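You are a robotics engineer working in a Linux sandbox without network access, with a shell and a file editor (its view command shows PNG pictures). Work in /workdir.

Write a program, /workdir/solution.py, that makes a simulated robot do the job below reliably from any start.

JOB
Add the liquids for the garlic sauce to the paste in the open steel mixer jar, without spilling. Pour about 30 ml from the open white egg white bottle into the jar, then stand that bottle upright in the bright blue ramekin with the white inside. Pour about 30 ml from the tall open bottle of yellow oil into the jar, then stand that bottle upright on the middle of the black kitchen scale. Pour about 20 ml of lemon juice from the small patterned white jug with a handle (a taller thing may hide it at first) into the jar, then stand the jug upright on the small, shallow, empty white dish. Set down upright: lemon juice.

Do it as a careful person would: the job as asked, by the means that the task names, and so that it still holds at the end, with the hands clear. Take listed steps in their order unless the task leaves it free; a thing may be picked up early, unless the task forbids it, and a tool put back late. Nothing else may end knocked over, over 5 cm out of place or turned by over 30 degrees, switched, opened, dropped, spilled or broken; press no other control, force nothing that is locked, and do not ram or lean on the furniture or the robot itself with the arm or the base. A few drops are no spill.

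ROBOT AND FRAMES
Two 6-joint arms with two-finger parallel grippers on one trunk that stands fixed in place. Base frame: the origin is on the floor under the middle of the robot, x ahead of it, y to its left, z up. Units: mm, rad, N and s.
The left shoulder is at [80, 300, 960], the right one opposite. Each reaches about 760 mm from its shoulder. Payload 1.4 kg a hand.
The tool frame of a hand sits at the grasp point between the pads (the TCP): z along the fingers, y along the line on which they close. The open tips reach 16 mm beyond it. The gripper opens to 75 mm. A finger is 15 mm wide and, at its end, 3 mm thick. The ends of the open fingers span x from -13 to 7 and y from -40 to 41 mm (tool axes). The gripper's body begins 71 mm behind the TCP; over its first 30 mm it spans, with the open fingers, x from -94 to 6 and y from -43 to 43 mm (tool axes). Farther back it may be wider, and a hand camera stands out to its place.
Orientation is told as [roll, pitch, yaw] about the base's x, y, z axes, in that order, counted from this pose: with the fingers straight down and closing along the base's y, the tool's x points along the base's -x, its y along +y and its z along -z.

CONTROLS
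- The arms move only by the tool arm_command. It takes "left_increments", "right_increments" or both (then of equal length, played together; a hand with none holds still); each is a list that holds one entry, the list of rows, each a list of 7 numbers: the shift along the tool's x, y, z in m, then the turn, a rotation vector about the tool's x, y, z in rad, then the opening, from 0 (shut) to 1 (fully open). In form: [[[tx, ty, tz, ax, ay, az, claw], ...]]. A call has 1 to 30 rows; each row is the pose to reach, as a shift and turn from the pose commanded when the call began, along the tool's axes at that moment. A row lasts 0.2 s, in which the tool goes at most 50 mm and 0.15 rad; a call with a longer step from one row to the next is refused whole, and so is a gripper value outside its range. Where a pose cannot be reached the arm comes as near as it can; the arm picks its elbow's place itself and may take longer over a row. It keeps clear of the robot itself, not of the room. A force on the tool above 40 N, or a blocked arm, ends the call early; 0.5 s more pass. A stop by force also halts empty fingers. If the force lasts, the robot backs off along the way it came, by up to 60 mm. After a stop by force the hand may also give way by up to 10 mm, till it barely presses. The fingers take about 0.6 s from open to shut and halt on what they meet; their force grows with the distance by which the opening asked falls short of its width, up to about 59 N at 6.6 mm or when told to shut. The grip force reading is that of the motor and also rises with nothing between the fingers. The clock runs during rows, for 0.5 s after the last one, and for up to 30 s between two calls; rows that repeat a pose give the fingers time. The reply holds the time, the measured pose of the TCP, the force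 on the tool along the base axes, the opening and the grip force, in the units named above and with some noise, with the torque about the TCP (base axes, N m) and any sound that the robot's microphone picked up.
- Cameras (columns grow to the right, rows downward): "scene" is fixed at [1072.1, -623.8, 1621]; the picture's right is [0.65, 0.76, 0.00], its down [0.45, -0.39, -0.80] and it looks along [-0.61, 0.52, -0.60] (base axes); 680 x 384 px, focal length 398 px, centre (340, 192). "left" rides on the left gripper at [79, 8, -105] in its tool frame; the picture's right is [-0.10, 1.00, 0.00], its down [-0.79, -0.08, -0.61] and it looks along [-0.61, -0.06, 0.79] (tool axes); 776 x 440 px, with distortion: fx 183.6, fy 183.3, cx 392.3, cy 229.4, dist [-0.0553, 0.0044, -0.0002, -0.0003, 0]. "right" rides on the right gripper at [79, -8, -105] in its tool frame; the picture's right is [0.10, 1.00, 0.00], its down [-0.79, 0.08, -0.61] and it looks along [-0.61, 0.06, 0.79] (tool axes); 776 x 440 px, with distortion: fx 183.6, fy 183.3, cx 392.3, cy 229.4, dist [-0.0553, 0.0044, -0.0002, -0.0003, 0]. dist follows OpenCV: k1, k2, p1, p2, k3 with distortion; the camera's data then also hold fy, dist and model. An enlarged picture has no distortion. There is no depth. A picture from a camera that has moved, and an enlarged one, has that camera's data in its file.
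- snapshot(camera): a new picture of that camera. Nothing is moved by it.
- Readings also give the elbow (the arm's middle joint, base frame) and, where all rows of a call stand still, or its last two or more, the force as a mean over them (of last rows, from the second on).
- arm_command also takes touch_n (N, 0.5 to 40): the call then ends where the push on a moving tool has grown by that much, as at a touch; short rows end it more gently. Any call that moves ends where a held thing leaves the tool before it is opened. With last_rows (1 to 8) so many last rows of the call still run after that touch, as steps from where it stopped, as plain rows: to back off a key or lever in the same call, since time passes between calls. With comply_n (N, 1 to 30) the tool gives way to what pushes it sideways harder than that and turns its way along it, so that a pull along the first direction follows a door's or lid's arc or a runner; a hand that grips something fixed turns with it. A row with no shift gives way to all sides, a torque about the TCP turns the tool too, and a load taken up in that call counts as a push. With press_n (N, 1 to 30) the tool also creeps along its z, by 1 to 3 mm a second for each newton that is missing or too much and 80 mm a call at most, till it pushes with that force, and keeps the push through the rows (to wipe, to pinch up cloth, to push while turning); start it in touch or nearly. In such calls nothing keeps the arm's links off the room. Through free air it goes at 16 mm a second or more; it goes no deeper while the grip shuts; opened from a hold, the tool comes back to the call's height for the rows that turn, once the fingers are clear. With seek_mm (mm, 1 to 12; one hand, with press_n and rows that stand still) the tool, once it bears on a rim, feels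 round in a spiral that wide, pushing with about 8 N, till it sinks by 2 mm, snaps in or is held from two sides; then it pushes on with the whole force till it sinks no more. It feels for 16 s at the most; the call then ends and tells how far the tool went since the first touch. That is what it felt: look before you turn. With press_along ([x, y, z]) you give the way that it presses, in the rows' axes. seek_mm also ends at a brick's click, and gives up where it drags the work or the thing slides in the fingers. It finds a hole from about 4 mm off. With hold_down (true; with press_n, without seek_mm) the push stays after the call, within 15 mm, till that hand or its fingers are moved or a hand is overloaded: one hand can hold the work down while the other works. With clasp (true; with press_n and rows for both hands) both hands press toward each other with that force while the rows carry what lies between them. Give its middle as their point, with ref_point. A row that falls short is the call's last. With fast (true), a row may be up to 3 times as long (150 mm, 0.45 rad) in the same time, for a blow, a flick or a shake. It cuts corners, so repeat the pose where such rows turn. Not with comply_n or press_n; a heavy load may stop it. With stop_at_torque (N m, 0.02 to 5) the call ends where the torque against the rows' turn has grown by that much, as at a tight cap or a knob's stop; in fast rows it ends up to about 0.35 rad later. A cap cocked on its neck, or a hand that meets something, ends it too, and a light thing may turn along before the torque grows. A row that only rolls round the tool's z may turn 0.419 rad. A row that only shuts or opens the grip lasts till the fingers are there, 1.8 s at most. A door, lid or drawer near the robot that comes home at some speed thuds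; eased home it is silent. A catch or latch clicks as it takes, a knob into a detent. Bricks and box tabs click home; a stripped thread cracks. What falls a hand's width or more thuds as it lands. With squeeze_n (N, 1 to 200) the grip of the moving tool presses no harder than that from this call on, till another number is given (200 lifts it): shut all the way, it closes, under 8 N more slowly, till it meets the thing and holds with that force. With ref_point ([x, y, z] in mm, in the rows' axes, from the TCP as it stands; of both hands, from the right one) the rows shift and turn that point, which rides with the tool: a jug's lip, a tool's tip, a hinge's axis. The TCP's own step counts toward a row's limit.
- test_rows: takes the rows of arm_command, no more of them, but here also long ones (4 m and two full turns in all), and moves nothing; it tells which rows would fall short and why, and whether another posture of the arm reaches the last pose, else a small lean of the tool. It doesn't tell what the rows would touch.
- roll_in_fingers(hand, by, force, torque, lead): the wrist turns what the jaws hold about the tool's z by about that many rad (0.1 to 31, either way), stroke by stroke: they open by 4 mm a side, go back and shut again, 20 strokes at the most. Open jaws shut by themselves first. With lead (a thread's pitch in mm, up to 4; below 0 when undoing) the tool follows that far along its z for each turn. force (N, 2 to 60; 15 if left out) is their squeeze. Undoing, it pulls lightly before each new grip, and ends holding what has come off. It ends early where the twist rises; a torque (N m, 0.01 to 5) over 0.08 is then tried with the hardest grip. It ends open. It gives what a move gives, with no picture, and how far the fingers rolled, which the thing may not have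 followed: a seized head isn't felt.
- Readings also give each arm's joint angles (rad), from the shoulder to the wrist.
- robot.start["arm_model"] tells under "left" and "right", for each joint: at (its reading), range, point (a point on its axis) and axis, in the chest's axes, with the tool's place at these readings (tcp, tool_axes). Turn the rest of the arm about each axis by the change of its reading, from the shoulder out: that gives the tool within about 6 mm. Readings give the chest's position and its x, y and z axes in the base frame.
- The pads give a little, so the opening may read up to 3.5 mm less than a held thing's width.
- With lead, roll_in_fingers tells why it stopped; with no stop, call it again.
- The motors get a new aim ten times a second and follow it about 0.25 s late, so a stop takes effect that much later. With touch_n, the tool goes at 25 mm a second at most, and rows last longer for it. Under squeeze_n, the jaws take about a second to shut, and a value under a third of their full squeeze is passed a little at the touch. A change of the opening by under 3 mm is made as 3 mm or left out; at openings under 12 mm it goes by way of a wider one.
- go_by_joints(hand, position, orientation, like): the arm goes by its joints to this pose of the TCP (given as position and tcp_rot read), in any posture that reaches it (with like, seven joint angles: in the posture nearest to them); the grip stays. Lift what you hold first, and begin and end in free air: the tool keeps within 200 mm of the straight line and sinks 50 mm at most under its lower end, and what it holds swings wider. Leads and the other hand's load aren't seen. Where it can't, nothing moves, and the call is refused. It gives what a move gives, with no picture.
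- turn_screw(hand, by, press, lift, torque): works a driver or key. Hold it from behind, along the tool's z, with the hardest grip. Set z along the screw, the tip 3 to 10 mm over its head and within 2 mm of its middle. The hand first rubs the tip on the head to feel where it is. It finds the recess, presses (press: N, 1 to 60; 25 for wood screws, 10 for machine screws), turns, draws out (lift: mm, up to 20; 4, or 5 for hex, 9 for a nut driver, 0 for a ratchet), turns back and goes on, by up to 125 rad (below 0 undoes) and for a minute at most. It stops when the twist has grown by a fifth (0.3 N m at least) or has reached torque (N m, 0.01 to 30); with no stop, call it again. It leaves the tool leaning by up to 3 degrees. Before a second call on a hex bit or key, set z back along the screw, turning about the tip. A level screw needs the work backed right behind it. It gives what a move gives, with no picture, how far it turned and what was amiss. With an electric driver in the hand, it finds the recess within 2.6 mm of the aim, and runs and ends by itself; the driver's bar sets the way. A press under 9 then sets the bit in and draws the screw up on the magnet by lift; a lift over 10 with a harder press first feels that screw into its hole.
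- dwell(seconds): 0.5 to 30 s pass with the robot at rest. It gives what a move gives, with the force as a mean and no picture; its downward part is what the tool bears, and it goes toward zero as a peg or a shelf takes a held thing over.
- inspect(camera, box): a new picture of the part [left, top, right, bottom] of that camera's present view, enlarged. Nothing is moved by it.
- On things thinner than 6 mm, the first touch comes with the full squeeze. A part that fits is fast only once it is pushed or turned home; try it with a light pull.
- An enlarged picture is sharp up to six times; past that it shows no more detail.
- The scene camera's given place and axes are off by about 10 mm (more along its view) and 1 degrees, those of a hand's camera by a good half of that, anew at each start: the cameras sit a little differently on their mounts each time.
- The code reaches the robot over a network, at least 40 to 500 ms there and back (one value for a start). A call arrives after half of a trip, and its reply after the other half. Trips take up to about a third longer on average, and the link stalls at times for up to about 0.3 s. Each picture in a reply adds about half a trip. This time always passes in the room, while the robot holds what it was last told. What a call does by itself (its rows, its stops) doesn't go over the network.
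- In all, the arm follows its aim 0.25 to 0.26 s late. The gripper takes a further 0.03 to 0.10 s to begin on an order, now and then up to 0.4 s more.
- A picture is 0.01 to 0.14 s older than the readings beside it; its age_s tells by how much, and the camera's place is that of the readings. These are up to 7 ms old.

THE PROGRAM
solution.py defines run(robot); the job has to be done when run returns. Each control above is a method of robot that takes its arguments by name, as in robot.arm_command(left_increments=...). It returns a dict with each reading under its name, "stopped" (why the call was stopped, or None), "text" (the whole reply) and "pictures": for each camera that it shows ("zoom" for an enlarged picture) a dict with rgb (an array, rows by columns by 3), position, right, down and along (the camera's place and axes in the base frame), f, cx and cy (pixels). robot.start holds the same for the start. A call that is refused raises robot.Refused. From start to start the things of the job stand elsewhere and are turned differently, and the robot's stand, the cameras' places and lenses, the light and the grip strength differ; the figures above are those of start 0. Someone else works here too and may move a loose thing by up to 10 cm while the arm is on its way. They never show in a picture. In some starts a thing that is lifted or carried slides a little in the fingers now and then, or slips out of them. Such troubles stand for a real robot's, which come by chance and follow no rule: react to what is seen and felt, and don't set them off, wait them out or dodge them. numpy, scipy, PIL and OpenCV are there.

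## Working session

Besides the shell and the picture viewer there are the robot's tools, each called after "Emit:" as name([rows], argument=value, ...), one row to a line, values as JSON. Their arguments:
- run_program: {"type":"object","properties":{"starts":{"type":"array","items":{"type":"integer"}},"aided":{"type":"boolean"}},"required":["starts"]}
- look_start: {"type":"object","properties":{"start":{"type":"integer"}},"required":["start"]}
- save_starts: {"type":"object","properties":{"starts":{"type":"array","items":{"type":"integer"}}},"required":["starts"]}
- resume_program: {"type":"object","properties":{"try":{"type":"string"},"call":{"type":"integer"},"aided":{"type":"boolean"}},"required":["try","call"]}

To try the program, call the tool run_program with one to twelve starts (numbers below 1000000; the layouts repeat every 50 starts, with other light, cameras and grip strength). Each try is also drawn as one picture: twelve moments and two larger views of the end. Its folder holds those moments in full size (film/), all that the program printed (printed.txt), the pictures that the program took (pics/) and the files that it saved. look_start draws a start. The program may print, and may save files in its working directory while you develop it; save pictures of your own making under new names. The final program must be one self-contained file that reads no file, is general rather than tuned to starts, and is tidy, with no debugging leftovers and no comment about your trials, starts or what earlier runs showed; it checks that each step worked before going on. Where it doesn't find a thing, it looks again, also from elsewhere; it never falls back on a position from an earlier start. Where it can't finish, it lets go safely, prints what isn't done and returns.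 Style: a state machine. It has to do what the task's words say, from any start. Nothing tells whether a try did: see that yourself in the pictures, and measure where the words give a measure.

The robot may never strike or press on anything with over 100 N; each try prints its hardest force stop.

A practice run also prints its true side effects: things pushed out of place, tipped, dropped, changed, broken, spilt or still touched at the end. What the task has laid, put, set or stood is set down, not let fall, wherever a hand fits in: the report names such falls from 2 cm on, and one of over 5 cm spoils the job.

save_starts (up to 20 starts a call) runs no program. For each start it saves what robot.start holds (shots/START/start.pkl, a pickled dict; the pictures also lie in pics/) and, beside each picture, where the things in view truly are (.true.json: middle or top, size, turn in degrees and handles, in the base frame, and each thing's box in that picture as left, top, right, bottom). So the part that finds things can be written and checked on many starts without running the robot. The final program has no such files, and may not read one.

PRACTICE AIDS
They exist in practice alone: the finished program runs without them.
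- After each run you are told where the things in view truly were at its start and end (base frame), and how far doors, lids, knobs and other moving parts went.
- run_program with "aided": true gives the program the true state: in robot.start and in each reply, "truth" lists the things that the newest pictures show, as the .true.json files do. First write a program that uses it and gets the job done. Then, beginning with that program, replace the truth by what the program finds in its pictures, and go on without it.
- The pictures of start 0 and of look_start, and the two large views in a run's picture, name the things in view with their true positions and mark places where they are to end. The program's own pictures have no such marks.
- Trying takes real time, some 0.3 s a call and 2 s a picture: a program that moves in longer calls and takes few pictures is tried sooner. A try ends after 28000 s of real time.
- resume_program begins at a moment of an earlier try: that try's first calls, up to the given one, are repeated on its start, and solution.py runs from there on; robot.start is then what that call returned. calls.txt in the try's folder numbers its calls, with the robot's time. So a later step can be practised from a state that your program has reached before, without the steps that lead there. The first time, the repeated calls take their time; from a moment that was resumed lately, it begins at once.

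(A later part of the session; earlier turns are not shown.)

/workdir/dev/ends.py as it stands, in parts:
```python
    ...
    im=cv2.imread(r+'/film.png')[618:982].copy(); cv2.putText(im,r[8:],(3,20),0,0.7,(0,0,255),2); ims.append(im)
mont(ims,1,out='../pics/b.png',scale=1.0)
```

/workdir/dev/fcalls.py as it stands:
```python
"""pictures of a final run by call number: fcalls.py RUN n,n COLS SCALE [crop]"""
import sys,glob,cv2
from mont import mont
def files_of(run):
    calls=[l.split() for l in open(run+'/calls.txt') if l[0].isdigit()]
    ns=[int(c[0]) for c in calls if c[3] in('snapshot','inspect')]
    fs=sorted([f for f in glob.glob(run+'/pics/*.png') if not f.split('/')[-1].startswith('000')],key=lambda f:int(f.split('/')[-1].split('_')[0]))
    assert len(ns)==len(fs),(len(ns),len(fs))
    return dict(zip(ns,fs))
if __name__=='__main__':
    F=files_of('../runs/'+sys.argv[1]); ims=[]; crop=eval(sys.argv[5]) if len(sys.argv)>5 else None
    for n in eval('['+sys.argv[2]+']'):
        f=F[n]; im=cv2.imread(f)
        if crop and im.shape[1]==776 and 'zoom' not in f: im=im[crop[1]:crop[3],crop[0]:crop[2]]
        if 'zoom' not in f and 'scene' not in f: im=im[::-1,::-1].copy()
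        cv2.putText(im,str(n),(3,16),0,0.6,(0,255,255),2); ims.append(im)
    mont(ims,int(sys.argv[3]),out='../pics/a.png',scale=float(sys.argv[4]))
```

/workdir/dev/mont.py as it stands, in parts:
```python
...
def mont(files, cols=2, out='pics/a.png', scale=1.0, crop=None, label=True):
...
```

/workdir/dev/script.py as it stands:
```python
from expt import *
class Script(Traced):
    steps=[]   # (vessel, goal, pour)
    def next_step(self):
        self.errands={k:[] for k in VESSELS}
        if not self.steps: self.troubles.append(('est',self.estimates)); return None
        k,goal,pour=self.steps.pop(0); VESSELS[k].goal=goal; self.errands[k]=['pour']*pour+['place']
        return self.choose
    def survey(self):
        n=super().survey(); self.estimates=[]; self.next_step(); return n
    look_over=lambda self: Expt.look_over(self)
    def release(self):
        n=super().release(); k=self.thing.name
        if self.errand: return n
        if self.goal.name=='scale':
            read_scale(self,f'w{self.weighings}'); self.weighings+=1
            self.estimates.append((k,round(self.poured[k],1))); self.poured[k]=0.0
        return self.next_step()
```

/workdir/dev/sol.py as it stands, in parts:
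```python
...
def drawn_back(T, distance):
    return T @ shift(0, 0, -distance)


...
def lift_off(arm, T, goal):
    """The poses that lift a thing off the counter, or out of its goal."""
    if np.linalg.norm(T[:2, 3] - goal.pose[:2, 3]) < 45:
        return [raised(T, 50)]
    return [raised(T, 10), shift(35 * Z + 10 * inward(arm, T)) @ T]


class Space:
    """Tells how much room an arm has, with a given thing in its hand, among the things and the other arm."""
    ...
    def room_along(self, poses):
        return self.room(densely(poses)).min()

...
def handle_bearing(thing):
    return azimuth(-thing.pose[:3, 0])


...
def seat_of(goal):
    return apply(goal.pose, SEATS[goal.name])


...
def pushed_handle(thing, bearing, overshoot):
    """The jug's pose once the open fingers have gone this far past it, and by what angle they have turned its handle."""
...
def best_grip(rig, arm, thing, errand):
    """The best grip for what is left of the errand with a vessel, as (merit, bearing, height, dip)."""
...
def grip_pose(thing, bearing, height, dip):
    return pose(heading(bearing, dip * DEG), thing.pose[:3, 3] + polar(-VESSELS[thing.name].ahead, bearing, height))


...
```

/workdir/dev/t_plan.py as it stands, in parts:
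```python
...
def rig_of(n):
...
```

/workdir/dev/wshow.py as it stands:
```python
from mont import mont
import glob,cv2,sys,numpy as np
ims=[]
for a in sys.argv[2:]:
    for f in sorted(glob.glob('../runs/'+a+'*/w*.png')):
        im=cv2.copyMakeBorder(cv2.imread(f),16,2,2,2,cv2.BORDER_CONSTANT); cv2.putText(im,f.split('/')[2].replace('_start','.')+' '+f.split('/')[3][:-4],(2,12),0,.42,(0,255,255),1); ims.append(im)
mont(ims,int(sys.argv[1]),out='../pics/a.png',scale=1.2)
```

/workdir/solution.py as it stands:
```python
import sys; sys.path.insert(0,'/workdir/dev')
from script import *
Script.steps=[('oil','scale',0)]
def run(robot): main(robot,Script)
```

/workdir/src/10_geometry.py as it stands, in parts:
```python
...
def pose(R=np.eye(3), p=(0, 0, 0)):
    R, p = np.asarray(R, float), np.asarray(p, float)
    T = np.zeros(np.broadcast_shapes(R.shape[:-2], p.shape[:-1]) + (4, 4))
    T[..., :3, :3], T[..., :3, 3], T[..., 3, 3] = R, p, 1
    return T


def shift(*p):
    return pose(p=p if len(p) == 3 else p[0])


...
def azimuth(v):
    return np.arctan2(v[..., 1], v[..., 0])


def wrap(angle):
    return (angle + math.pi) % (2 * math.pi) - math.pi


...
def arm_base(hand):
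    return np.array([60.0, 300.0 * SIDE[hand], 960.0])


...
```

Emit:
run_program(starts=[34,35,36,37,38,39], aided=true)

```text
start 34: the program ran to its end; ended at 97 s after 72 calls; force stops 0; side effects: none; picture: runs/037_start34/film.png
truly, at the start (base frame, mm): egg white bottle middle [597.0, 223.0, 969.0], turned -100.0 degrees; steel mixer jar middle [523.0, 57.0, 986.0], turned -170.0 degrees; ramekin middle [493.0, 294.0, 923.0], turned 180.0 degrees; oil bottle middle [540.0, -135.0, 1009.0], turned 115.0 degrees; kitchen scale pan top [498.0, -300.0, 918.0], turned -90.0 degrees; lemon juice jug middle [627.0, -130.0, 940.0], turned 88.0 degrees; dip dish middle [407.0, -125.0, 913.0], turned 165.0 degrees; egg white bottle cap middle [450.0, 400.0, 908.0], turned -90.0 degrees; kitchen scale middle [480.0, -300.0, 909.0], turned -90.0 degrees; lid clip middle [410.0, 641.0, 918.0], turned to 0.0 degrees (shut 0.0, open 95.0); lid clip middle [536.0, 584.0, 918.0], turned to 0.0 degrees (shut 0.0, open 95.0); salt pot middle [650.0, -465.0, 920.0], turned -90.0 degrees; speed dial middle [662.0, 153.0, 970.0], turned to 0.0 degrees (shut 0.0, open 120.0); domed lid middle [490.0, 650.0, 950.0], turned -90.0 degrees; top drawer middle [589.0, -8.0, 779.0], slid to 0.0 (shut 0.0, open 475.0)
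truly, at the end (base frame, mm): egg white bottle middle [597.0, 223.0, 969.0], turned -100.0 degrees; steel mixer jar middle [523.0, 57.0, 986.0], turned -170.0 degrees; ramekin middle [493.0, 294.0, 923.0], turned 180.0 degrees; oil bottle middle [498.0, -300.0, 1027.0], turned 91.0 degrees; kitchen scale pan top [498.0, -300.0, 918.0], turned -90.0 degrees; lemon juice jug middle [627.0, -130.0, 940.0], turned 88.0 degrees; dip dish middle [407.0, -125.0, 913.0], turned 165.0 degrees; kitchen scale tare button middle [394.0, -355.0, 919.0], slid to -0.0 (shut 0.0, open 2.0); kitchen scale middle [480.0, -300.0, 909.0], turned -90.0 degrees; egg white bottle cap middle [450.0, 400.0, 908.0], turned -90.0 degrees; small feed cap middle [490.0, 650.0, 1004.0], turned -90.0 degrees; salt pot middle [650.0, -465.0, 920.0], turned -90.0 degrees; lid clip middle [536.0, 584.0, 918.0], turned to 0.0 degrees (shut 0.0, open 95.0); lid clip middle [410.0, 641.0, 918.0], turned to 0.0 degrees (shut 0.0, open 95.0); domed lid middle [490.0, 650.0, 950.0], turned -90.0 degrees; speed dial middle [662.0, 153.0, 970.0], turned to 0.0 degrees (shut 0.0, open 120.0)
truly, parts that move: lid clip turns from 0 (shut) to 95 (open) degrees: 0 at the start, 0 to 0 on the way, 0 at the end; lid clip turns from 0 (shut) to 95 (open) degrees: 0 at the start, 0 to 0 on the way, 0 at the end; speed dial turns from 0 (shut) to 120 (open) degrees: 0 at the start, 0 to 0 on the way, 0 at the end; top drawer slides from 0 (shut) to 475 (open) mm: 0 at the start, 0 to 0 on the way, 0 at the end; drive coupler turns from 0 (shut) to 360 (open) degrees: -0 at the start, -0 to -0 on the way, -0 at the end; kitchen scale tare button slides from 0 (shut) to 2 (open) mm: -0 at the start, -0 to -0 on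 the way, -0 at the end; lid clip turns from 0 (shut) to 95 (open) degrees: 0 at the start, 0 to 0 on the way, 0 at the end; overload reset button slides from 0 (shut) to 3 (open) mm: -0 at the start, -0 to -0 on the way, -0 at the end
sim 96.2 real 304 MB 382 poured {'egg': 0, 'oil': 0, 'jug': 0} left [] [('est', [('oil', 0.0)])]

start 35: the program ran to its end; ended at 133 s after 73 calls; force stops 0; side effects: none; picture: runs/037_start35/film.png
truly, at the start (base frame, mm): egg white bottle middle [562.0, 171.0, 969.0], turned 102.0 degrees; steel mixer jar middle [554.0, -20.0, 986.0], turned -180.0 degrees; ramekin middle [553.0, 312.0, 923.0], turned -178.0 degrees; oil bottle middle [517.0, -215.0, 1009.0], turned -75.0 degrees; kitchen scale pan top [498.0, -350.0, 918.0], turned -90.0 degrees; lemon juice jug middle [638.0, -198.0, 940.0], turned 8.0 degrees; dip dish middle [385.0, -134.0, 913.0], turned -86.0 degrees; kitchen scale tare button middle [394.0, -405.0, 919.0], slid to -0.0 (shut 0.0, open 2.0); egg white bottle cap middle [450.0, 350.0, 908.0], turned -90.0 degrees; kitchen scale middle [480.0, -350.0, 909.0], turned -90.0 degrees; lid clip middle [410.0, 591.0, 918.0], turned to 0.0 degrees (shut 0.0, open 95.0); lid clip middle [536.0, 534.0, 918.0], turned to 0.0 degrees (shut 0.0, open 95.0); domed lid middle [490.0, 600.0, 950.0], turned -90.0 degrees; small feed cap middle [490.0, 600.0, 1004.0], turned -90.0 degrees; top drawer middle [589.0, -58.0, 779.0], slid to 0.0 (shut 0.0, open 475.0); salt pot middle [650.0, -515.0, 920.0], turned -90.0 degrees
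truly, at the end (base frame, mm): egg white bottle middle [562.0, 171.0, 969.0], turned 102.0 degrees; steel mixer jar middle [554.0, -20.0, 986.0], turned -180.0 degrees; ramekin middle [553.0, 312.0, 923.0], turned -178.0 degrees; oil bottle middle [498.0, -351.0, 1027.0], turned -82.0 degrees; kitchen scale pan top [498.0, -350.0, 918.0], turned -90.0 degrees; lemon juice jug middle [638.0, -198.0, 940.0], turned 8.0 degrees; dip dish middle [385.0, -134.0, 913.0], turned -86.0 degrees; kitchen scale tare button middle [394.0, -405.0, 919.0], slid to -0.0 (shut 0.0, open 2.0); kitchen scale middle [480.0, -350.0, 909.0], turned -90.0 degrees; egg white bottle cap middle [450.0, 350.0, 908.0], turned -90.0 degrees; small feed cap middle [490.0, 600.0, 1004.0], turned -90.0 degrees; lid clip middle [536.0, 534.0, 918.0], turned to 0.0 degrees (shut 0.0, open 95.0); domed lid middle [490.0, 600.0, 950.0], turned -90.0 degrees; salt pot middle [650.0, -515.0, 920.0], turned -90.0 degrees
truly, parts that move: kitchen scale tare button slides from 0 (shut) to 2 (open) mm: -0 at the start, -0 to -0 on the way, -0 at the end; lid clip turns from 0 (shut) to 95 (open) degrees: 0 at the start, 0 to 0 on the way, 0 at the end; lid clip turns from 0 (shut) to 95 (open) degrees: 0 at the start, 0 to 0 on the way, 0 at the end; top drawer slides from 0 (shut) to 475 (open) mm: 0 at the start, 0 to 0 on the way, 0 at the end; speed dial turns from 0 (shut) to 120 (open) degrees: 0 at the start, 0 to 0 on the way, 0 at the end; lid clip turns from 0 (shut) to 95 (open) degrees: 0 at the start, 0 to 0 on the way, 0 at the end; drive coupler turns from 0 (shut) to 360 (open) degrees: -0 at the start, -0 to -0 on the way, -0 at the end; overload reset button slides from 0 (shut) to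 3 (open) mm: -0 at the start, -0 to -0 on the way, -0 at the end
sim 131.3 real 379 MB 379 poured {'egg': 0, 'oil': 0, 'jug': 0} left [] [('est', [('oil', 0.0)])]

start 36: the program ran to its end; ended at 97 s after 66 calls; force stops 0; side effects: none; picture: runs/037_start36/film.png
truly, at the start (base frame, mm): egg white bottle middle [352.0, 132.0, 969.0], turned 76.0 degrees; steel mixer jar middle [504.0, -20.0, 986.0], turned -180.0 degrees; ramekin middle [502.0, 168.0, 923.0], turned 131.0 degrees; oil bottle middle [461.0, -191.0, 1009.0], turned 174.0 degrees; kitchen scale pan top [448.0, -350.0, 918.0], turned -90.0 degrees; lemon juice jug middle [568.0, -197.0, 940.0], turned 69.0 degrees; dip dish middle [341.0, -188.0, 913.0], turned -100.0 degrees; egg white bottle cap middle [400.0, 350.0, 908.0], turned -90.0 degrees; kitchen scale tare button middle [344.0, -405.0, 919.0], slid to -0.0 (shut 0.0, open 2.0); kitchen scale middle [430.0, -350.0, 909.0], turned -90.0 degrees; lid clip middle [486.0, 534.0, 918.0], turned to 0.0 degrees (shut 0.0, open 95.0); lid clip middle [360.0, 591.0, 918.0], turned to 0.0 degrees (shut 0.0, open 95.0); small feed cap middle [440.0, 600.0, 1004.0], turned -90.0 degrees; domed lid middle [440.0, 600.0, 950.0], turned -90.0 degrees; speed dial middle [612.0, 103.0, 970.0], turned to 0.0 degrees (shut 0.0, open 120.0); salt pot middle [600.0, -515.0, 920.0], turned -90.0 degrees
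truly, at the end (base frame, mm): egg white bottle middle [352.0, 132.0, 969.0], turned 76.0 degrees; steel mixer jar middle [504.0, -20.0, 986.0], turned -180.0 degrees; ramekin middle [502.0, 168.0, 923.0], turned 131.0 degrees; oil bottle middle [450.0, -351.0, 1027.0], turned 141.0 degrees; kitchen scale pan top [448.0, -350.0, 918.0], turned -90.0 degrees; lemon juice jug middle [568.0, -197.0, 940.0], turned 69.0 degrees; dip dish middle [341.0, -188.0, 913.0], turned -100.0 degrees; kitchen scale tare button middle [344.0, -405.0, 919.0], slid to -0.0 (shut 0.0, open 2.0); kitchen scale middle [430.0, -350.0, 909.0], turned -90.0 degrees; egg white bottle cap middle [400.0, 350.0, 908.0], turned -90.0 degrees; small feed cap middle [440.0, 600.0, 1004.0], turned -90.0 degrees; lid clip middle [486.0, 534.0, 918.0], turned to 0.0 degrees (shut 0.0, open 95.0); domed lid middle [440.0, 600.0, 950.0], turned -90.0 degrees; salt pot middle [600.0, -515.0, 920.0], turned -90.0 degrees; drive coupler middle [700.0, 150.0, 1075.0], turned to -0.0 degrees (shut 0.0, open 360.0); whipping rotor middle [520.0, -20.0, 941.0], turned to -0.0 degrees (shut 0.0, open 360.0)
truly, parts that move: kitchen scale tare button slides from 0 (shut) to 2 (open) mm: -0 at the start, -0 to -0 on the way, -0 at the end; lid clip turns from 0 (shut) to 95 (open) degrees: 0 at the start, 0 to 0 on the way, 0 at the end; lid clip turns from 0 (shut) to 95 (open) degrees: 0 at the start, 0 to 0 on the way, 0 at the end; speed dial turns from 0 (shut) to 120 (open) degrees: 0 at the start, 0 to 0 on the way, 0 at the end; whipping rotor turns from 0 (shut) to 360 (open) degrees: -0 at the start, -0 to -0 on the way, -0 at the end; drive coupler turns from 0 (shut) to 360 (open) degrees: -0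 at the start, -0 to -0 on the way, -0 at the end; lid clip turns from 0 (shut) to 95 (open) degrees: 0 at the start, 0 to 0 on the way, 0 at the end; overload reset button slides from 0 (shut) to 3 (open) mm: -0 at the start, -0 to -0 on the way, -0 at the end
sim 96.0 real 299 MB 455 poured {'egg': 0, 'oil': 0, 'jug': 0} left [] [('est', [('oil', 0.0)])]

start 37: the program ran to its end; ended at 92 s after 67 calls; force stops 0; side effects: none; picture: runs/037_start37/film.png
truly, at the start (base frame, mm): egg white bottle middle [444.0, 195.0, 969.0], turned 2.0 degrees; steel mixer jar middle [554.0, 30.0, 986.0], turned -180.0 degrees; ramekin middle [538.0, 305.0, 923.0], turned -146.0 degrees; oil bottle middle [513.0, -141.0, 1009.0], turned 162.0 degrees; kitchen scale pan top [498.0, -300.0, 918.0], turned -90.0 degrees; lemon juice jug middle [630.0, -175.0, 940.0], turned -90.0 degrees; dip dish middle [387.0, -113.0, 913.0], turned 89.0 degrees; kitchen scale tare button middle [394.0, -355.0, 919.0], slid to -0.0 (shut 0.0, open 2.0); egg white bottle cap middle [450.0, 400.0, 908.0], turned -90.0 degrees; kitchen scale middle [480.0, -300.0, 909.0], turned -90.0 degrees; lid clip middle [410.0, 641.0, 918.0], turned to 0.0 degrees (shut 0.0, open 95.0); lid clip middle [536.0, 584.0, 918.0], turned to 0.0 degrees (shut 0.0, open 95.0); salt pot middle [650.0, -465.0, 920.0], turned -90.0 degrees; speed dial middle [662.0, 153.0, 970.0], turned to 0.0 degrees (shut 0.0, open 120.0); domed lid middle [490.0, 650.0, 950.0], turned -90.0 degrees; small feed cap middle [490.0, 650.0, 1004.0], turned -90.0 degrees
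truly, at the end (base frame, mm): egg white bottle middle [444.0, 195.0, 969.0], turned 2.0 degrees; steel mixer jar middle [554.0, 30.0, 986.0], turned -180.0 degrees; ramekin middle [538.0, 305.0, 923.0], turned -146.0 degrees; oil bottle middle [501.0, -302.0, 1027.0], turned 141.0 degrees; kitchen scale pan top [498.0, -300.0, 918.0], turned -90.0 degrees; lemon juice jug middle [630.0, -175.0, 940.0], turned -90.0 degrees; dip dish middle [387.0, -113.0, 913.0], turned 89.0 degrees; kitchen scale tare button middle [394.0, -355.0, 919.0], slid to -0.0 (shut 0.0, open 2.0); kitchen scale middle [480.0, -300.0, 909.0], turned -90.0 degrees; egg white bottle cap middle [450.0, 400.0, 908.0], turned -90.0 degrees; small feed cap middle [490.0, 650.0, 1004.0], turned -90.0 degrees; salt pot middle [650.0, -465.0, 920.0], turned -90.0 degrees; lid clip middle [536.0, 584.0, 918.0], turned to 0.0 degrees (shut 0.0, open 95.0); domed lid middle [490.0, 650.0, 950.0], turned -90.0 degrees; speed dial middle [662.0, 153.0, 970.0], turned to 0.0 degrees (shut 0.0, open 120.0); drive coupler middle [750.0, 200.0, 1075.0], turned to -0.0 degrees (shut 0.0, open 360.0)
truly, parts that move: kitchen scale tare button slides from 0 (shut) to 2 (open) mm: -0 at the start, -0 to -0 on the way, -0 at the end; lid clip turns from 0 (shut) to 95 (open) degrees: 0 at the start, 0 to 0 on the way, 0 at the end; lid clip turns from 0 (shut) to 95 (open) degrees: 0 at the start, 0 to 0 on the way, 0 at the end; speed dial turns from 0 (shut) to 120 (open) degrees: 0 at the start, 0 to 0 on the way, 0 at the end; lid clip turns from 0 (shut) to 95 (open) degrees: 0 at the start, 0 to 0 on the way, 0 at the end; drive coupler turns from 0 (shut) to 360 (open) degrees: -0 at the start, -0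 to -0 on the way, -0 at the end; overload reset button slides from 0 (shut) to 3 (open) mm: -0 at the start, -0 to -0 on the way, -0 at the end; top drawer slides from 0 (shut) to 475 (open) mm: 0 at the start, 0 to 0 on the way, 0 at the end
sim 91.7 real 289 MB 439 poured {'egg': 0, 'oil': 0, 'jug': 0} left [] [('est', [('oil', 0.0)])]

start 38: the program ran to its end; ended at 119 s after 67 calls; force stops 0; side effects: none; picture: runs/037_start38/film.png
truly, at the start (base frame, mm): egg white bottle middle [590.0, 126.0, 969.0], turned 14.0 degrees; steel mixer jar middle [520.0, -19.0, 986.0], turned -2.0 degrees; ramekin middle [507.0, 257.0, 923.0], turned 144.0 degrees; oil bottle middle [530.0, -190.0, 1009.0], turned -90.0 degrees; kitchen scale pan top [498.0, -350.0, 918.0], turned -90.0 degrees; lemon juice jug middle [646.0, -204.0, 940.0], turned -103.0 degrees; dip dish middle [439.0, -169.0, 913.0], turned 88.0 degrees; kitchen scale tare button middle [394.0, -405.0, 919.0], slid to -0.0 (shut 0.0, open 2.0); egg white bottle cap middle [450.0, 350.0, 908.0], turned -90.0 degrees; kitchen scale middle [480.0, -350.0, 909.0], turned -90.0 degrees; lid clip middle [410.0, 591.0, 918.0], turned to 0.0 degrees (shut 0.0, open 95.0); lid clip middle [536.0, 534.0, 918.0], turned to 0.0 degrees (shut 0.0, open 95.0); domed lid middle [490.0, 600.0, 950.0], turned -90.0 degrees; small feed cap middle [490.0, 600.0, 1004.0], turned -90.0 degrees; top drawer middle [589.0, -58.0, 779.0], slid to 0.0 (shut 0.0, open 475.0); salt pot middle [650.0, -515.0, 920.0], turned -90.0 degrees
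truly, at the end (base frame, mm): egg white bottle middle [590.0, 126.0, 969.0], turned 14.0 degrees; steel mixer jar middle [520.0, -19.0, 986.0], turned -2.0 degrees; ramekin middle [507.0, 257.0, 923.0], turned 144.0 degrees; oil bottle middle [499.0, -352.0, 1027.0], turned -109.0 degrees; kitchen scale pan top [498.0, -350.0, 918.0], turned -90.0 degrees; lemon juice jug middle [646.0, -204.0, 940.0], turned -103.0 degrees; dip dish middle [439.0, -169.0, 913.0], turned 88.0 degrees; kitchen scale tare button middle [394.0, -405.0, 919.0], slid to -0.0 (shut 0.0, open 2.0); kitchen scale middle [480.0, -350.0, 909.0], turned -90.0 degrees; egg white bottle cap middle [450.0, 350.0, 908.0], turned -90.0 degrees; small feed cap middle [490.0, 600.0, 1004.0], turned -90.0 degrees; lid clip middle [410.0, 591.0, 918.0], turned to 0.0 degrees (shut 0.0, open 95.0); lid clip middle [536.0, 534.0, 918.0], turned to 0.0 degrees (shut 0.0, open 95.0); domed lid middle [490.0, 600.0, 950.0], turned -90.0 degrees; salt pot middle [650.0, -515.0, 920.0], turned -90.0 degrees; speed dial middle [662.0, 103.0, 970.0], turned to 0.0 degrees (shut 0.0, open 120.0)
truly, parts that move: kitchen scale tare button slides from 0 (shut) to 2 (open) mm: -0 at the start, -0 to -0 on the way, -0 at the end; lid clip turns from 0 (shut) to 95 (open) degrees: 0 at the start, 0 to 0 on the way, 0 at the end; lid clip turns from 0 (shut) to 95 (open) degrees: 0 at the start, 0 to 0 on the way, 0 at the end; top drawer slides from 0 (shut) to 475 (open) mm: 0 at the start, 0 to 0 on the way, 0 at the end; speed dial turns from 0 (shut) to 120 (open) degrees: 0 at the start, 0 to 0 on the way, 0 at the end; whipping rotor turns from 0 (shut) to 360 (open) degrees: -0 at the start, -0 to -0 on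 the way, -0 at the end; drive coupler turns from 0 (shut) to 360 (open) degrees: -0 at the start, -0 to -0 on the way, -0 at the end; lid clip turns from 0 (shut) to 95 (open) degrees: 0 at the start, 0 to 0 on the way, 0 at the end
sim 117.9 real 353 MB 512 poured {'egg': 0, 'oil': 0, 'jug': 0} left [] [('est', [('oil', 0.0)])]

start 39: the program ran to its end; ended at 105 s after 67 calls; force stops 0; side effects: none; picture: runs/037_start39/film.png
truly, at the start (base frame, mm): egg white bottle middle [470.0, 56.0, 969.0], turned -73.0 degrees; steel mixer jar middle [554.0, -120.0, 986.0], turned -180.0 degrees; ramekin middle [563.0, 254.0, 923.0], turned -147.0 degrees; oil bottle middle [542.0, -303.0, 1009.0], turned 19.0 degrees; kitchen scale pan top [498.0, -450.0, 918.0], turned -90.0 degrees; lemon juice jug middle [647.0, -340.0, 940.0], turned 104.0 degrees; dip dish middle [428.0, -267.0, 913.0], turned -89.0 degrees; egg white bottle cap middle [450.0, 250.0, 908.0], turned -90.0 degrees; lid clip middle [410.0, 491.0, 918.0], turned to 0.0 degrees (shut 0.0, open 95.0); kitchen scale tare button middle [394.0, -505.0, 919.0], slid to -0.0 (shut 0.0, open 2.0); kitchen scale middle [480.0, -450.0, 909.0], turned -90.0 degrees; lid clip middle [536.0, 434.0, 918.0], turned to 0.0 degrees (shut 0.0, open 95.0); domed lid middle [490.0, 500.0, 950.0], turned -90.0 degrees; small feed cap middle [490.0, 500.0, 1004.0], turned -90.0 degrees; top drawer middle [589.0, -158.0, 779.0], slid to 0.0 (shut 0.0, open 475.0); second drawer middle [589.0, -158.0, 635.0], slid to 0.0 (shut 0.0, open 475.0)
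truly, at the end (base frame, mm): egg white bottle middle [470.0, 56.0, 969.0], turned -73.0 degrees; steel mixer jar middle [554.0, -120.0, 986.0], turned -180.0 degrees; ramekin middle [563.0, 254.0, 923.0], turned -147.0 degrees; oil bottle middle [498.0, -455.0, 1027.0], turned -15.0 degrees; kitchen scale pan top [498.0, -450.0, 918.0], turned -90.0 degrees; lemon juice jug middle [647.0, -340.0, 940.0], turned 104.0 degrees; dip dish middle [428.0, -267.0, 913.0], turned -89.0 degrees; kitchen scale tare button middle [394.0, -505.0, 919.0], slid to -0.0 (shut 0.0, open 2.0); kitchen scale middle [480.0, -450.0, 909.0], turned -90.0 degrees; small feed cap middle [490.0, 500.0, 1004.0], turned -90.0 degrees; lid clip middle [410.0, 491.0, 918.0], turned to 0.0 degrees (shut 0.0, open 95.0); egg white bottle cap middle [450.0, 250.0, 908.0], turned -90.0 degrees; domed lid middle [490.0, 500.0, 950.0], turned -90.0 degrees; lid clip middle [536.0, 434.0, 918.0], turned to 0.0 degrees (shut 0.0, open 95.0); salt pot middle [650.0, -615.0, 920.0], turned -90.0 degrees
truly, parts that move: lid clip turns from 0 (shut) to 95 (open) degrees: 0 at the start, 0 to 0 on the way, 0 at the end; kitchen scale tare button slides from 0 (shut) to 2 (open) mm: -0 at the start, -0 to -0 on the way, -0 at the end; lid clip turns from 0 (shut) to 95 (open) degrees: 0 at the start, 0 to 0 on the way, 0 at the end; top drawer slides from 0 (shut) to 475 (open) mm: 0 at the start, 0 to 0 on the way, 0 at the end; second drawer slides from 0 (shut) to 475 (open) mm: 0 at the start, 0 to 0 on the way, 0 at the end; speed dial turns from 0 (shut) to 120 (open) degrees: 0 at the start, 0 to 0 on the way, 0 at the end; drive coupler turns from 0 (shut) to 360 (open) degrees: -0 at the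 start, -0 to -0 on the way, -0 at the end; overload reset button slides from 0 (shut) to 3 (open) mm: -0 at the start, -0 to -0 on the way, -0 at the end
sim 104.1 real 313 MB 370 poured {'egg': 0, 'oil': 0, 'jug': 0} left [] [('est', [('oil', 0.0)])]
```

```bash
cd /workdir/dev; cp ../final_v2.py ../solution.py; python3 wshow.py 6 037; cat > t_endw.py <<'E'
from fcalls import *
import numpy as np
ims=[]
for r in sorted(glob.glob('../runs/'+sys.argv[1]+'*')):
    im=cv2.imread(r+'/film.png')[618:738,860:1100][::-1,::-1]; im=cv2.resize(im,None,fx=1.3,fy=1.3,interpolation=cv2.INTER_CUBIC); cv2.putText(im,r[8:],(3,14),0,.5,(0,0,255),1); ims.append(im)
mont(ims,6,out='../pics/b.png',scale=1)
E
python3 t_endw.py 035; python3 - <<'E'
import cv2,numpy as np
a,b=cv2.imread('../pics/a.png'),cv2.imread('../pics/b.png'); w=max(a.shape[1],b.shape[1])
cv2.imwrite('../pics/a.png',np.vstack([cv2.copyMakeBorder(x,0,0,0,w-x.shape[1],0) for x in(a,b)]))
E
```

```text
(no output)
```

View /workdir/pics/a.png

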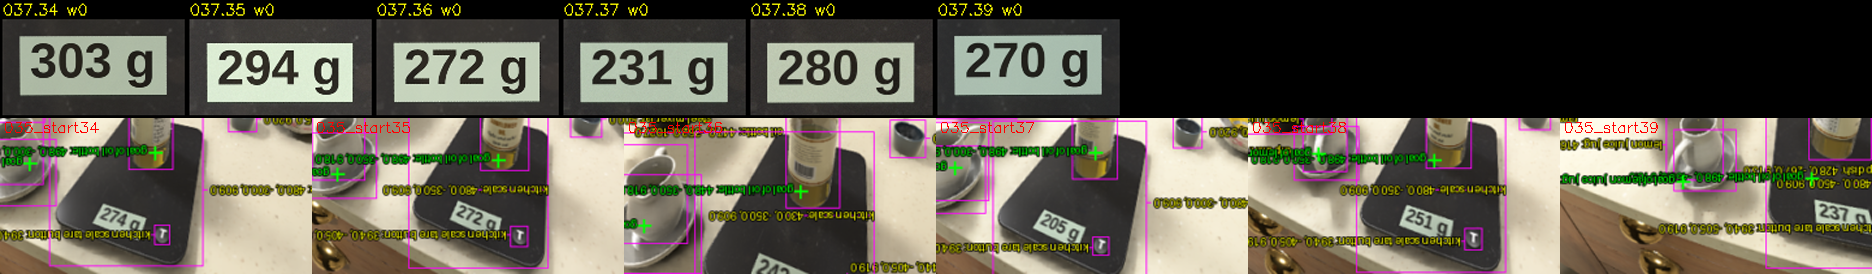

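```bash
cd /workdir/dev; cat > t_jugopt.py <<'E'
from t_plan import *
for n in eval(sys.argv[1]):
    g=rig_of(n); T=g.world.things
    if any(t.pose is None for t in T.values()): print(n,'incomplete',[t.name for t in T.values() if t.pose is None]); continue
    for k in('egg','oil'): T[k].pose=pose(p=seat_of(T[VESSELS[k].goal]))
    a=g.arms['right']; th=T['jug']; v=VESSELS['jug']
    m,b,h,d=best_grip(g,a,th,('pour','place')); off=wrap(handle_bearing(th)-b)/DEG
    print(n,'merit %.0f b %.0f h %d d %d off %.0f'%(m,b/DEG,h,d,off),flush=True)
    if abs(off)>104 and abs(off)<165 and len(sys.argv)>2:
        sp=Space(g,a,(th,)); out=azimuth(th.pose[:3,3]-arm_base('right'))
        for h,d in v.grips:
            s=''
            for sw in np.arange(-70,71,5)*DEG:
                G=grip_pose(th,out+sw,h,d); tu,push=pushed_handle(th,out+sw,13)
                room=sp.room_along([drawn_back(G,85),G,shift(tu[:3,3]-th.pose[:3,3])@G,*lift_off(a,G,T['dish'])])
                if room>0: s+=' %.0f:%.0f'%(wrap(handle_bearing(th)-out-sw)/DEG,room)
            print('     ',h,d,s)
E
python3 t_jugopt.py "list(range(30))+list(range(34,40))" v
```

```text
0 merit -15 b -2 h 64 d 28 off -88
1 merit 7 b 1 h 64 d 28 off -85
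2 merit 3 b -1 h 65 d 23 off -89
3 merit 3 b -1 h 64 d 28 off -87
4 merit -4 b -16 h 64 d 35 off -74
5 merit 7 b -4 h 65 d 23 off -87
6 merit -6 b -16 h 64 d 28 off 97
7 merit 1 b 5 h 65 d 23 off 82
8 merit 2 b 5 h 65 d 23 off 79
9 merit 8 b -24 h 64 d 28 off -73
10 merit -21 b -30 h 65 d 23 off 111
      65 23  111:15 106:8 101:2 96:2 91:2
      64 28  101:5 96:2 91:1 86:1
      67 20  111:7 106:6 101:3 96:1 91:2
      64 35 
      64 43 
11 merit -10 b 2 h 65 d 23 off 97
12 merit -8 b 3 h 64 d 28 off 12
13 merit -7 b 3 h 64 d 28 off -93
14 merit 6 b -16 h 65 d 23 off -74
15 merit 1 b 6 h 64 d 28 off -89
16 merit -8 b -27 h 65 d 23 off -63
17 merit -7 b 4 h 65 d 23 off 110
      65 23  145:3 140:1 135:1 130:1 125:3 120:7 115:18 110:23 105:9 100:2 95:2 90:2 85:1
      64 28  145:5 140:5 135:6 130:7 125:9 120:13 115:20 110:25 105:12 100:6 95:4 90:3 85:3
      67 20  145:2 140:1 135:1 130:2 125:3 120:3 115:18 110:18 105:7 100:2 95:1 90:1 85:1
      64 35  150:3 145:7 140:14 135:20 130:20 125:23 120:27 115:32 110:33 105:24 100:19 95:13 90:10 85:4 80:2
      64 43  145:7 140:15 135:23 130:32 125:35 120:35 115:35 110:35 105:31 100:25 95:20 90:18 85:15 80:3 75:1 50:2
18 merit 4 b -36 h 64 d 35 off -54
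19 merit 11 b 6 h 65 d 23 off -20
20 merit -8 b -4 h 65 d 23 off 87
21 merit 20 b 6 h 65 d 23 off 176
22 merit -1 b -1 h 64 d 28 off 165
      65 23  -170:3 -175:6 180:8 175:8 170:10 165:18 160:24 155:22 150:9 145:2 140:2 135:2
      64 28  -170:3 -175:2 180:9 175:18 170:23 165:29 160:34 155:26 150:14 145:6 140:4 135:4
      67 20  -170:2 -175:4 180:2 175:2 170:4 165:12 160:18 155:18 150:6 145:3 140:2 135:1
      64 35  -175:4 180:9 175:18 170:27 165:34 160:35 155:33 150:25 145:21 140:22 135:12
      64 43  170:20 165:34 155:23 150:35 145:35 140:29 135:12 130:2 125:2 120:1
23 merit 6 b -41 h 65 d 23 off -41
24 merit 3 b -22 h 64 d 28 off -73
25 merit -12 b -32 h 67 d 20 off -58
26 merit -8 b -15 h 64 d 28 off 107
      65 23  122:4 117:7 112:11 107:11 102:12 97:9 92:4 87:3 82:2
      64 28  127:3 122:4 117:7 112:17 107:25 102:23 97:10 92:6 87:3 82:4 77:1
      67 20  122:3 117:7 112:5 107:5 102:6 97:8 92:4 87:3 82:1
      64 35  127:4 122:8 117:7 112:18 107:28 102:32 97:22 92:12 87:7 82:4 77:2
      64 43  117:14 112:18 107:27 102:33 97:24 92:18 87:14 82:14 77:9 72:1
27 merit -6 b 9 h 65 d 23 off 74
28 merit -21 b 7 h 65 d 23 off 82
29 merit 8 b -38 h 65 d 23 off -45
34 merit -2 b 10 h 64 d 28 off 78
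35 merit 12 b 5 h 65 d 23 off 3
36 merit 0 b 5 h 64 d 28 off 64
37 merit -3 b -6 h 64 d 28 off -84
38 merit -1 b 6 h 64 d 35 off -109
      65 23  -89:2 -94:2 -99:2 -104:3 -109:3 -114:14 -119:5 -124:1 -129:2 -134:0
      64 28  -84:7 -89:6 -94:6 -99:7 -104:7 -109:13 -114:18 -119:8 -124:6 -129:4 -134:5
      67 20  -89:3 -94:2 -99:3 -104:1 -109:2 -114:11 -119:1 -124:4 -129:1 -134:1
      64 35  -69:1 -74:3 -79:3 -84:8 -89:17 -94:20 -99:21 -104:22 -109:26 -114:28 -119:22 -124:22 -129:22 -134:10 -139:0
      64 43  -79:8 -84:13 -89:20 -94:25 -99:31 -104:35 -109:35 -114:35 -119:35 -124:35 -129:28 -134:10 -139:3
39 merit -7 b -15 h 64 d 28 off 119
      65 23  149:1 144:16 139:10 134:7 129:7 124:7 119:8 114:14 109:5 104:2 99:1 94:1
      64 28  154:3 149:13 144:24 139:22 134:19 129:19 124:19 119:21 114:18 109:8 104:6 99:5 94:2
      67 20  144:12 139:4 134:4 129:3 124:3 119:2 114:8 109:4 104:3 99:1 94:1
      64 35  149:22 144:29 139:35 134:35 129:35 124:35 119:35 114:28 109:20 104:14 99:11 94:2 89:3
      64 43  139:35 134:35 129:35 124:35 119:35 114:32 109:26 104:22 99:21 94:16 89:3 84:1
```

```bash
cd /workdir; cmp solution.py final_v2.py && echo same; wc -l solution.py; ls; ls dev | head -100
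```

```text
same
2007 solution.py
__pycache__
cache
dev
final_v1.py
final_v2.py
pics
runs
shots
solution.py
src
src_ctx11
src_ctx12a
src_ctx12b
src_ctx5
src_ctx8
src_ctx9
src_v2
start0
__pycache__
build.py
cal.pkl
cal2.pkl
cal3.pkl
calls.py
data.py
ed.py
ends.py
expt.py
fcalls.py
final.py
fpours.py
harness.py
heft.py
kin.py
manh.pkl
mont.py
replay.py
rig.py
run014.py
script.py
shifty.py
sol.py
t_blend.py
t_blend2.py
t_blobs.py
t_cal.py
t_cal2.py
t_cal3.py
t_cal4.py
t_cal5.py
t_cmd.py
t_col.py
t_count.py
t_dose.py
t_end.py
t_endw.py
t_fake.py
t_feat.py
t_feat2.py
t_fing.py
t_fing2.py
t_first.py
t_fit.py
t_fit4.py
t_fitdose.py
t_fitdose2.py
t_fitdose3.py
t_gauge.py
t_gauge0.py
t_grip.py
t_heft.py
t_held.py
t_heldstats.py
t_jugopt.py
t_lift.py
t_log.py
t_loop.py
t_m.py
t_manh.py
t_map.py
t_moved.py
t_oilall.py
t_oilgrip.py
t_oilset.py
t_oilshow.py
t_plan.py
t_pour.py
t_prof.py
t_prof2.py
t_push.py
t_push2.py
t_rect.py
t_reg.py
t_reg2.py
t_res.py
t_route.py
t_rows.py
t_sag.py
t_search.py
t_series.py
t_show.py
t_sides.py
t_slide.py
t_slips.py
t_survey.py
t_tilt.py
t_v.py
t_views.py
t_watch.py
t_z.py
t_z2.py
util.py
views.py
weigh.py
weighed.py
wshow.py
```

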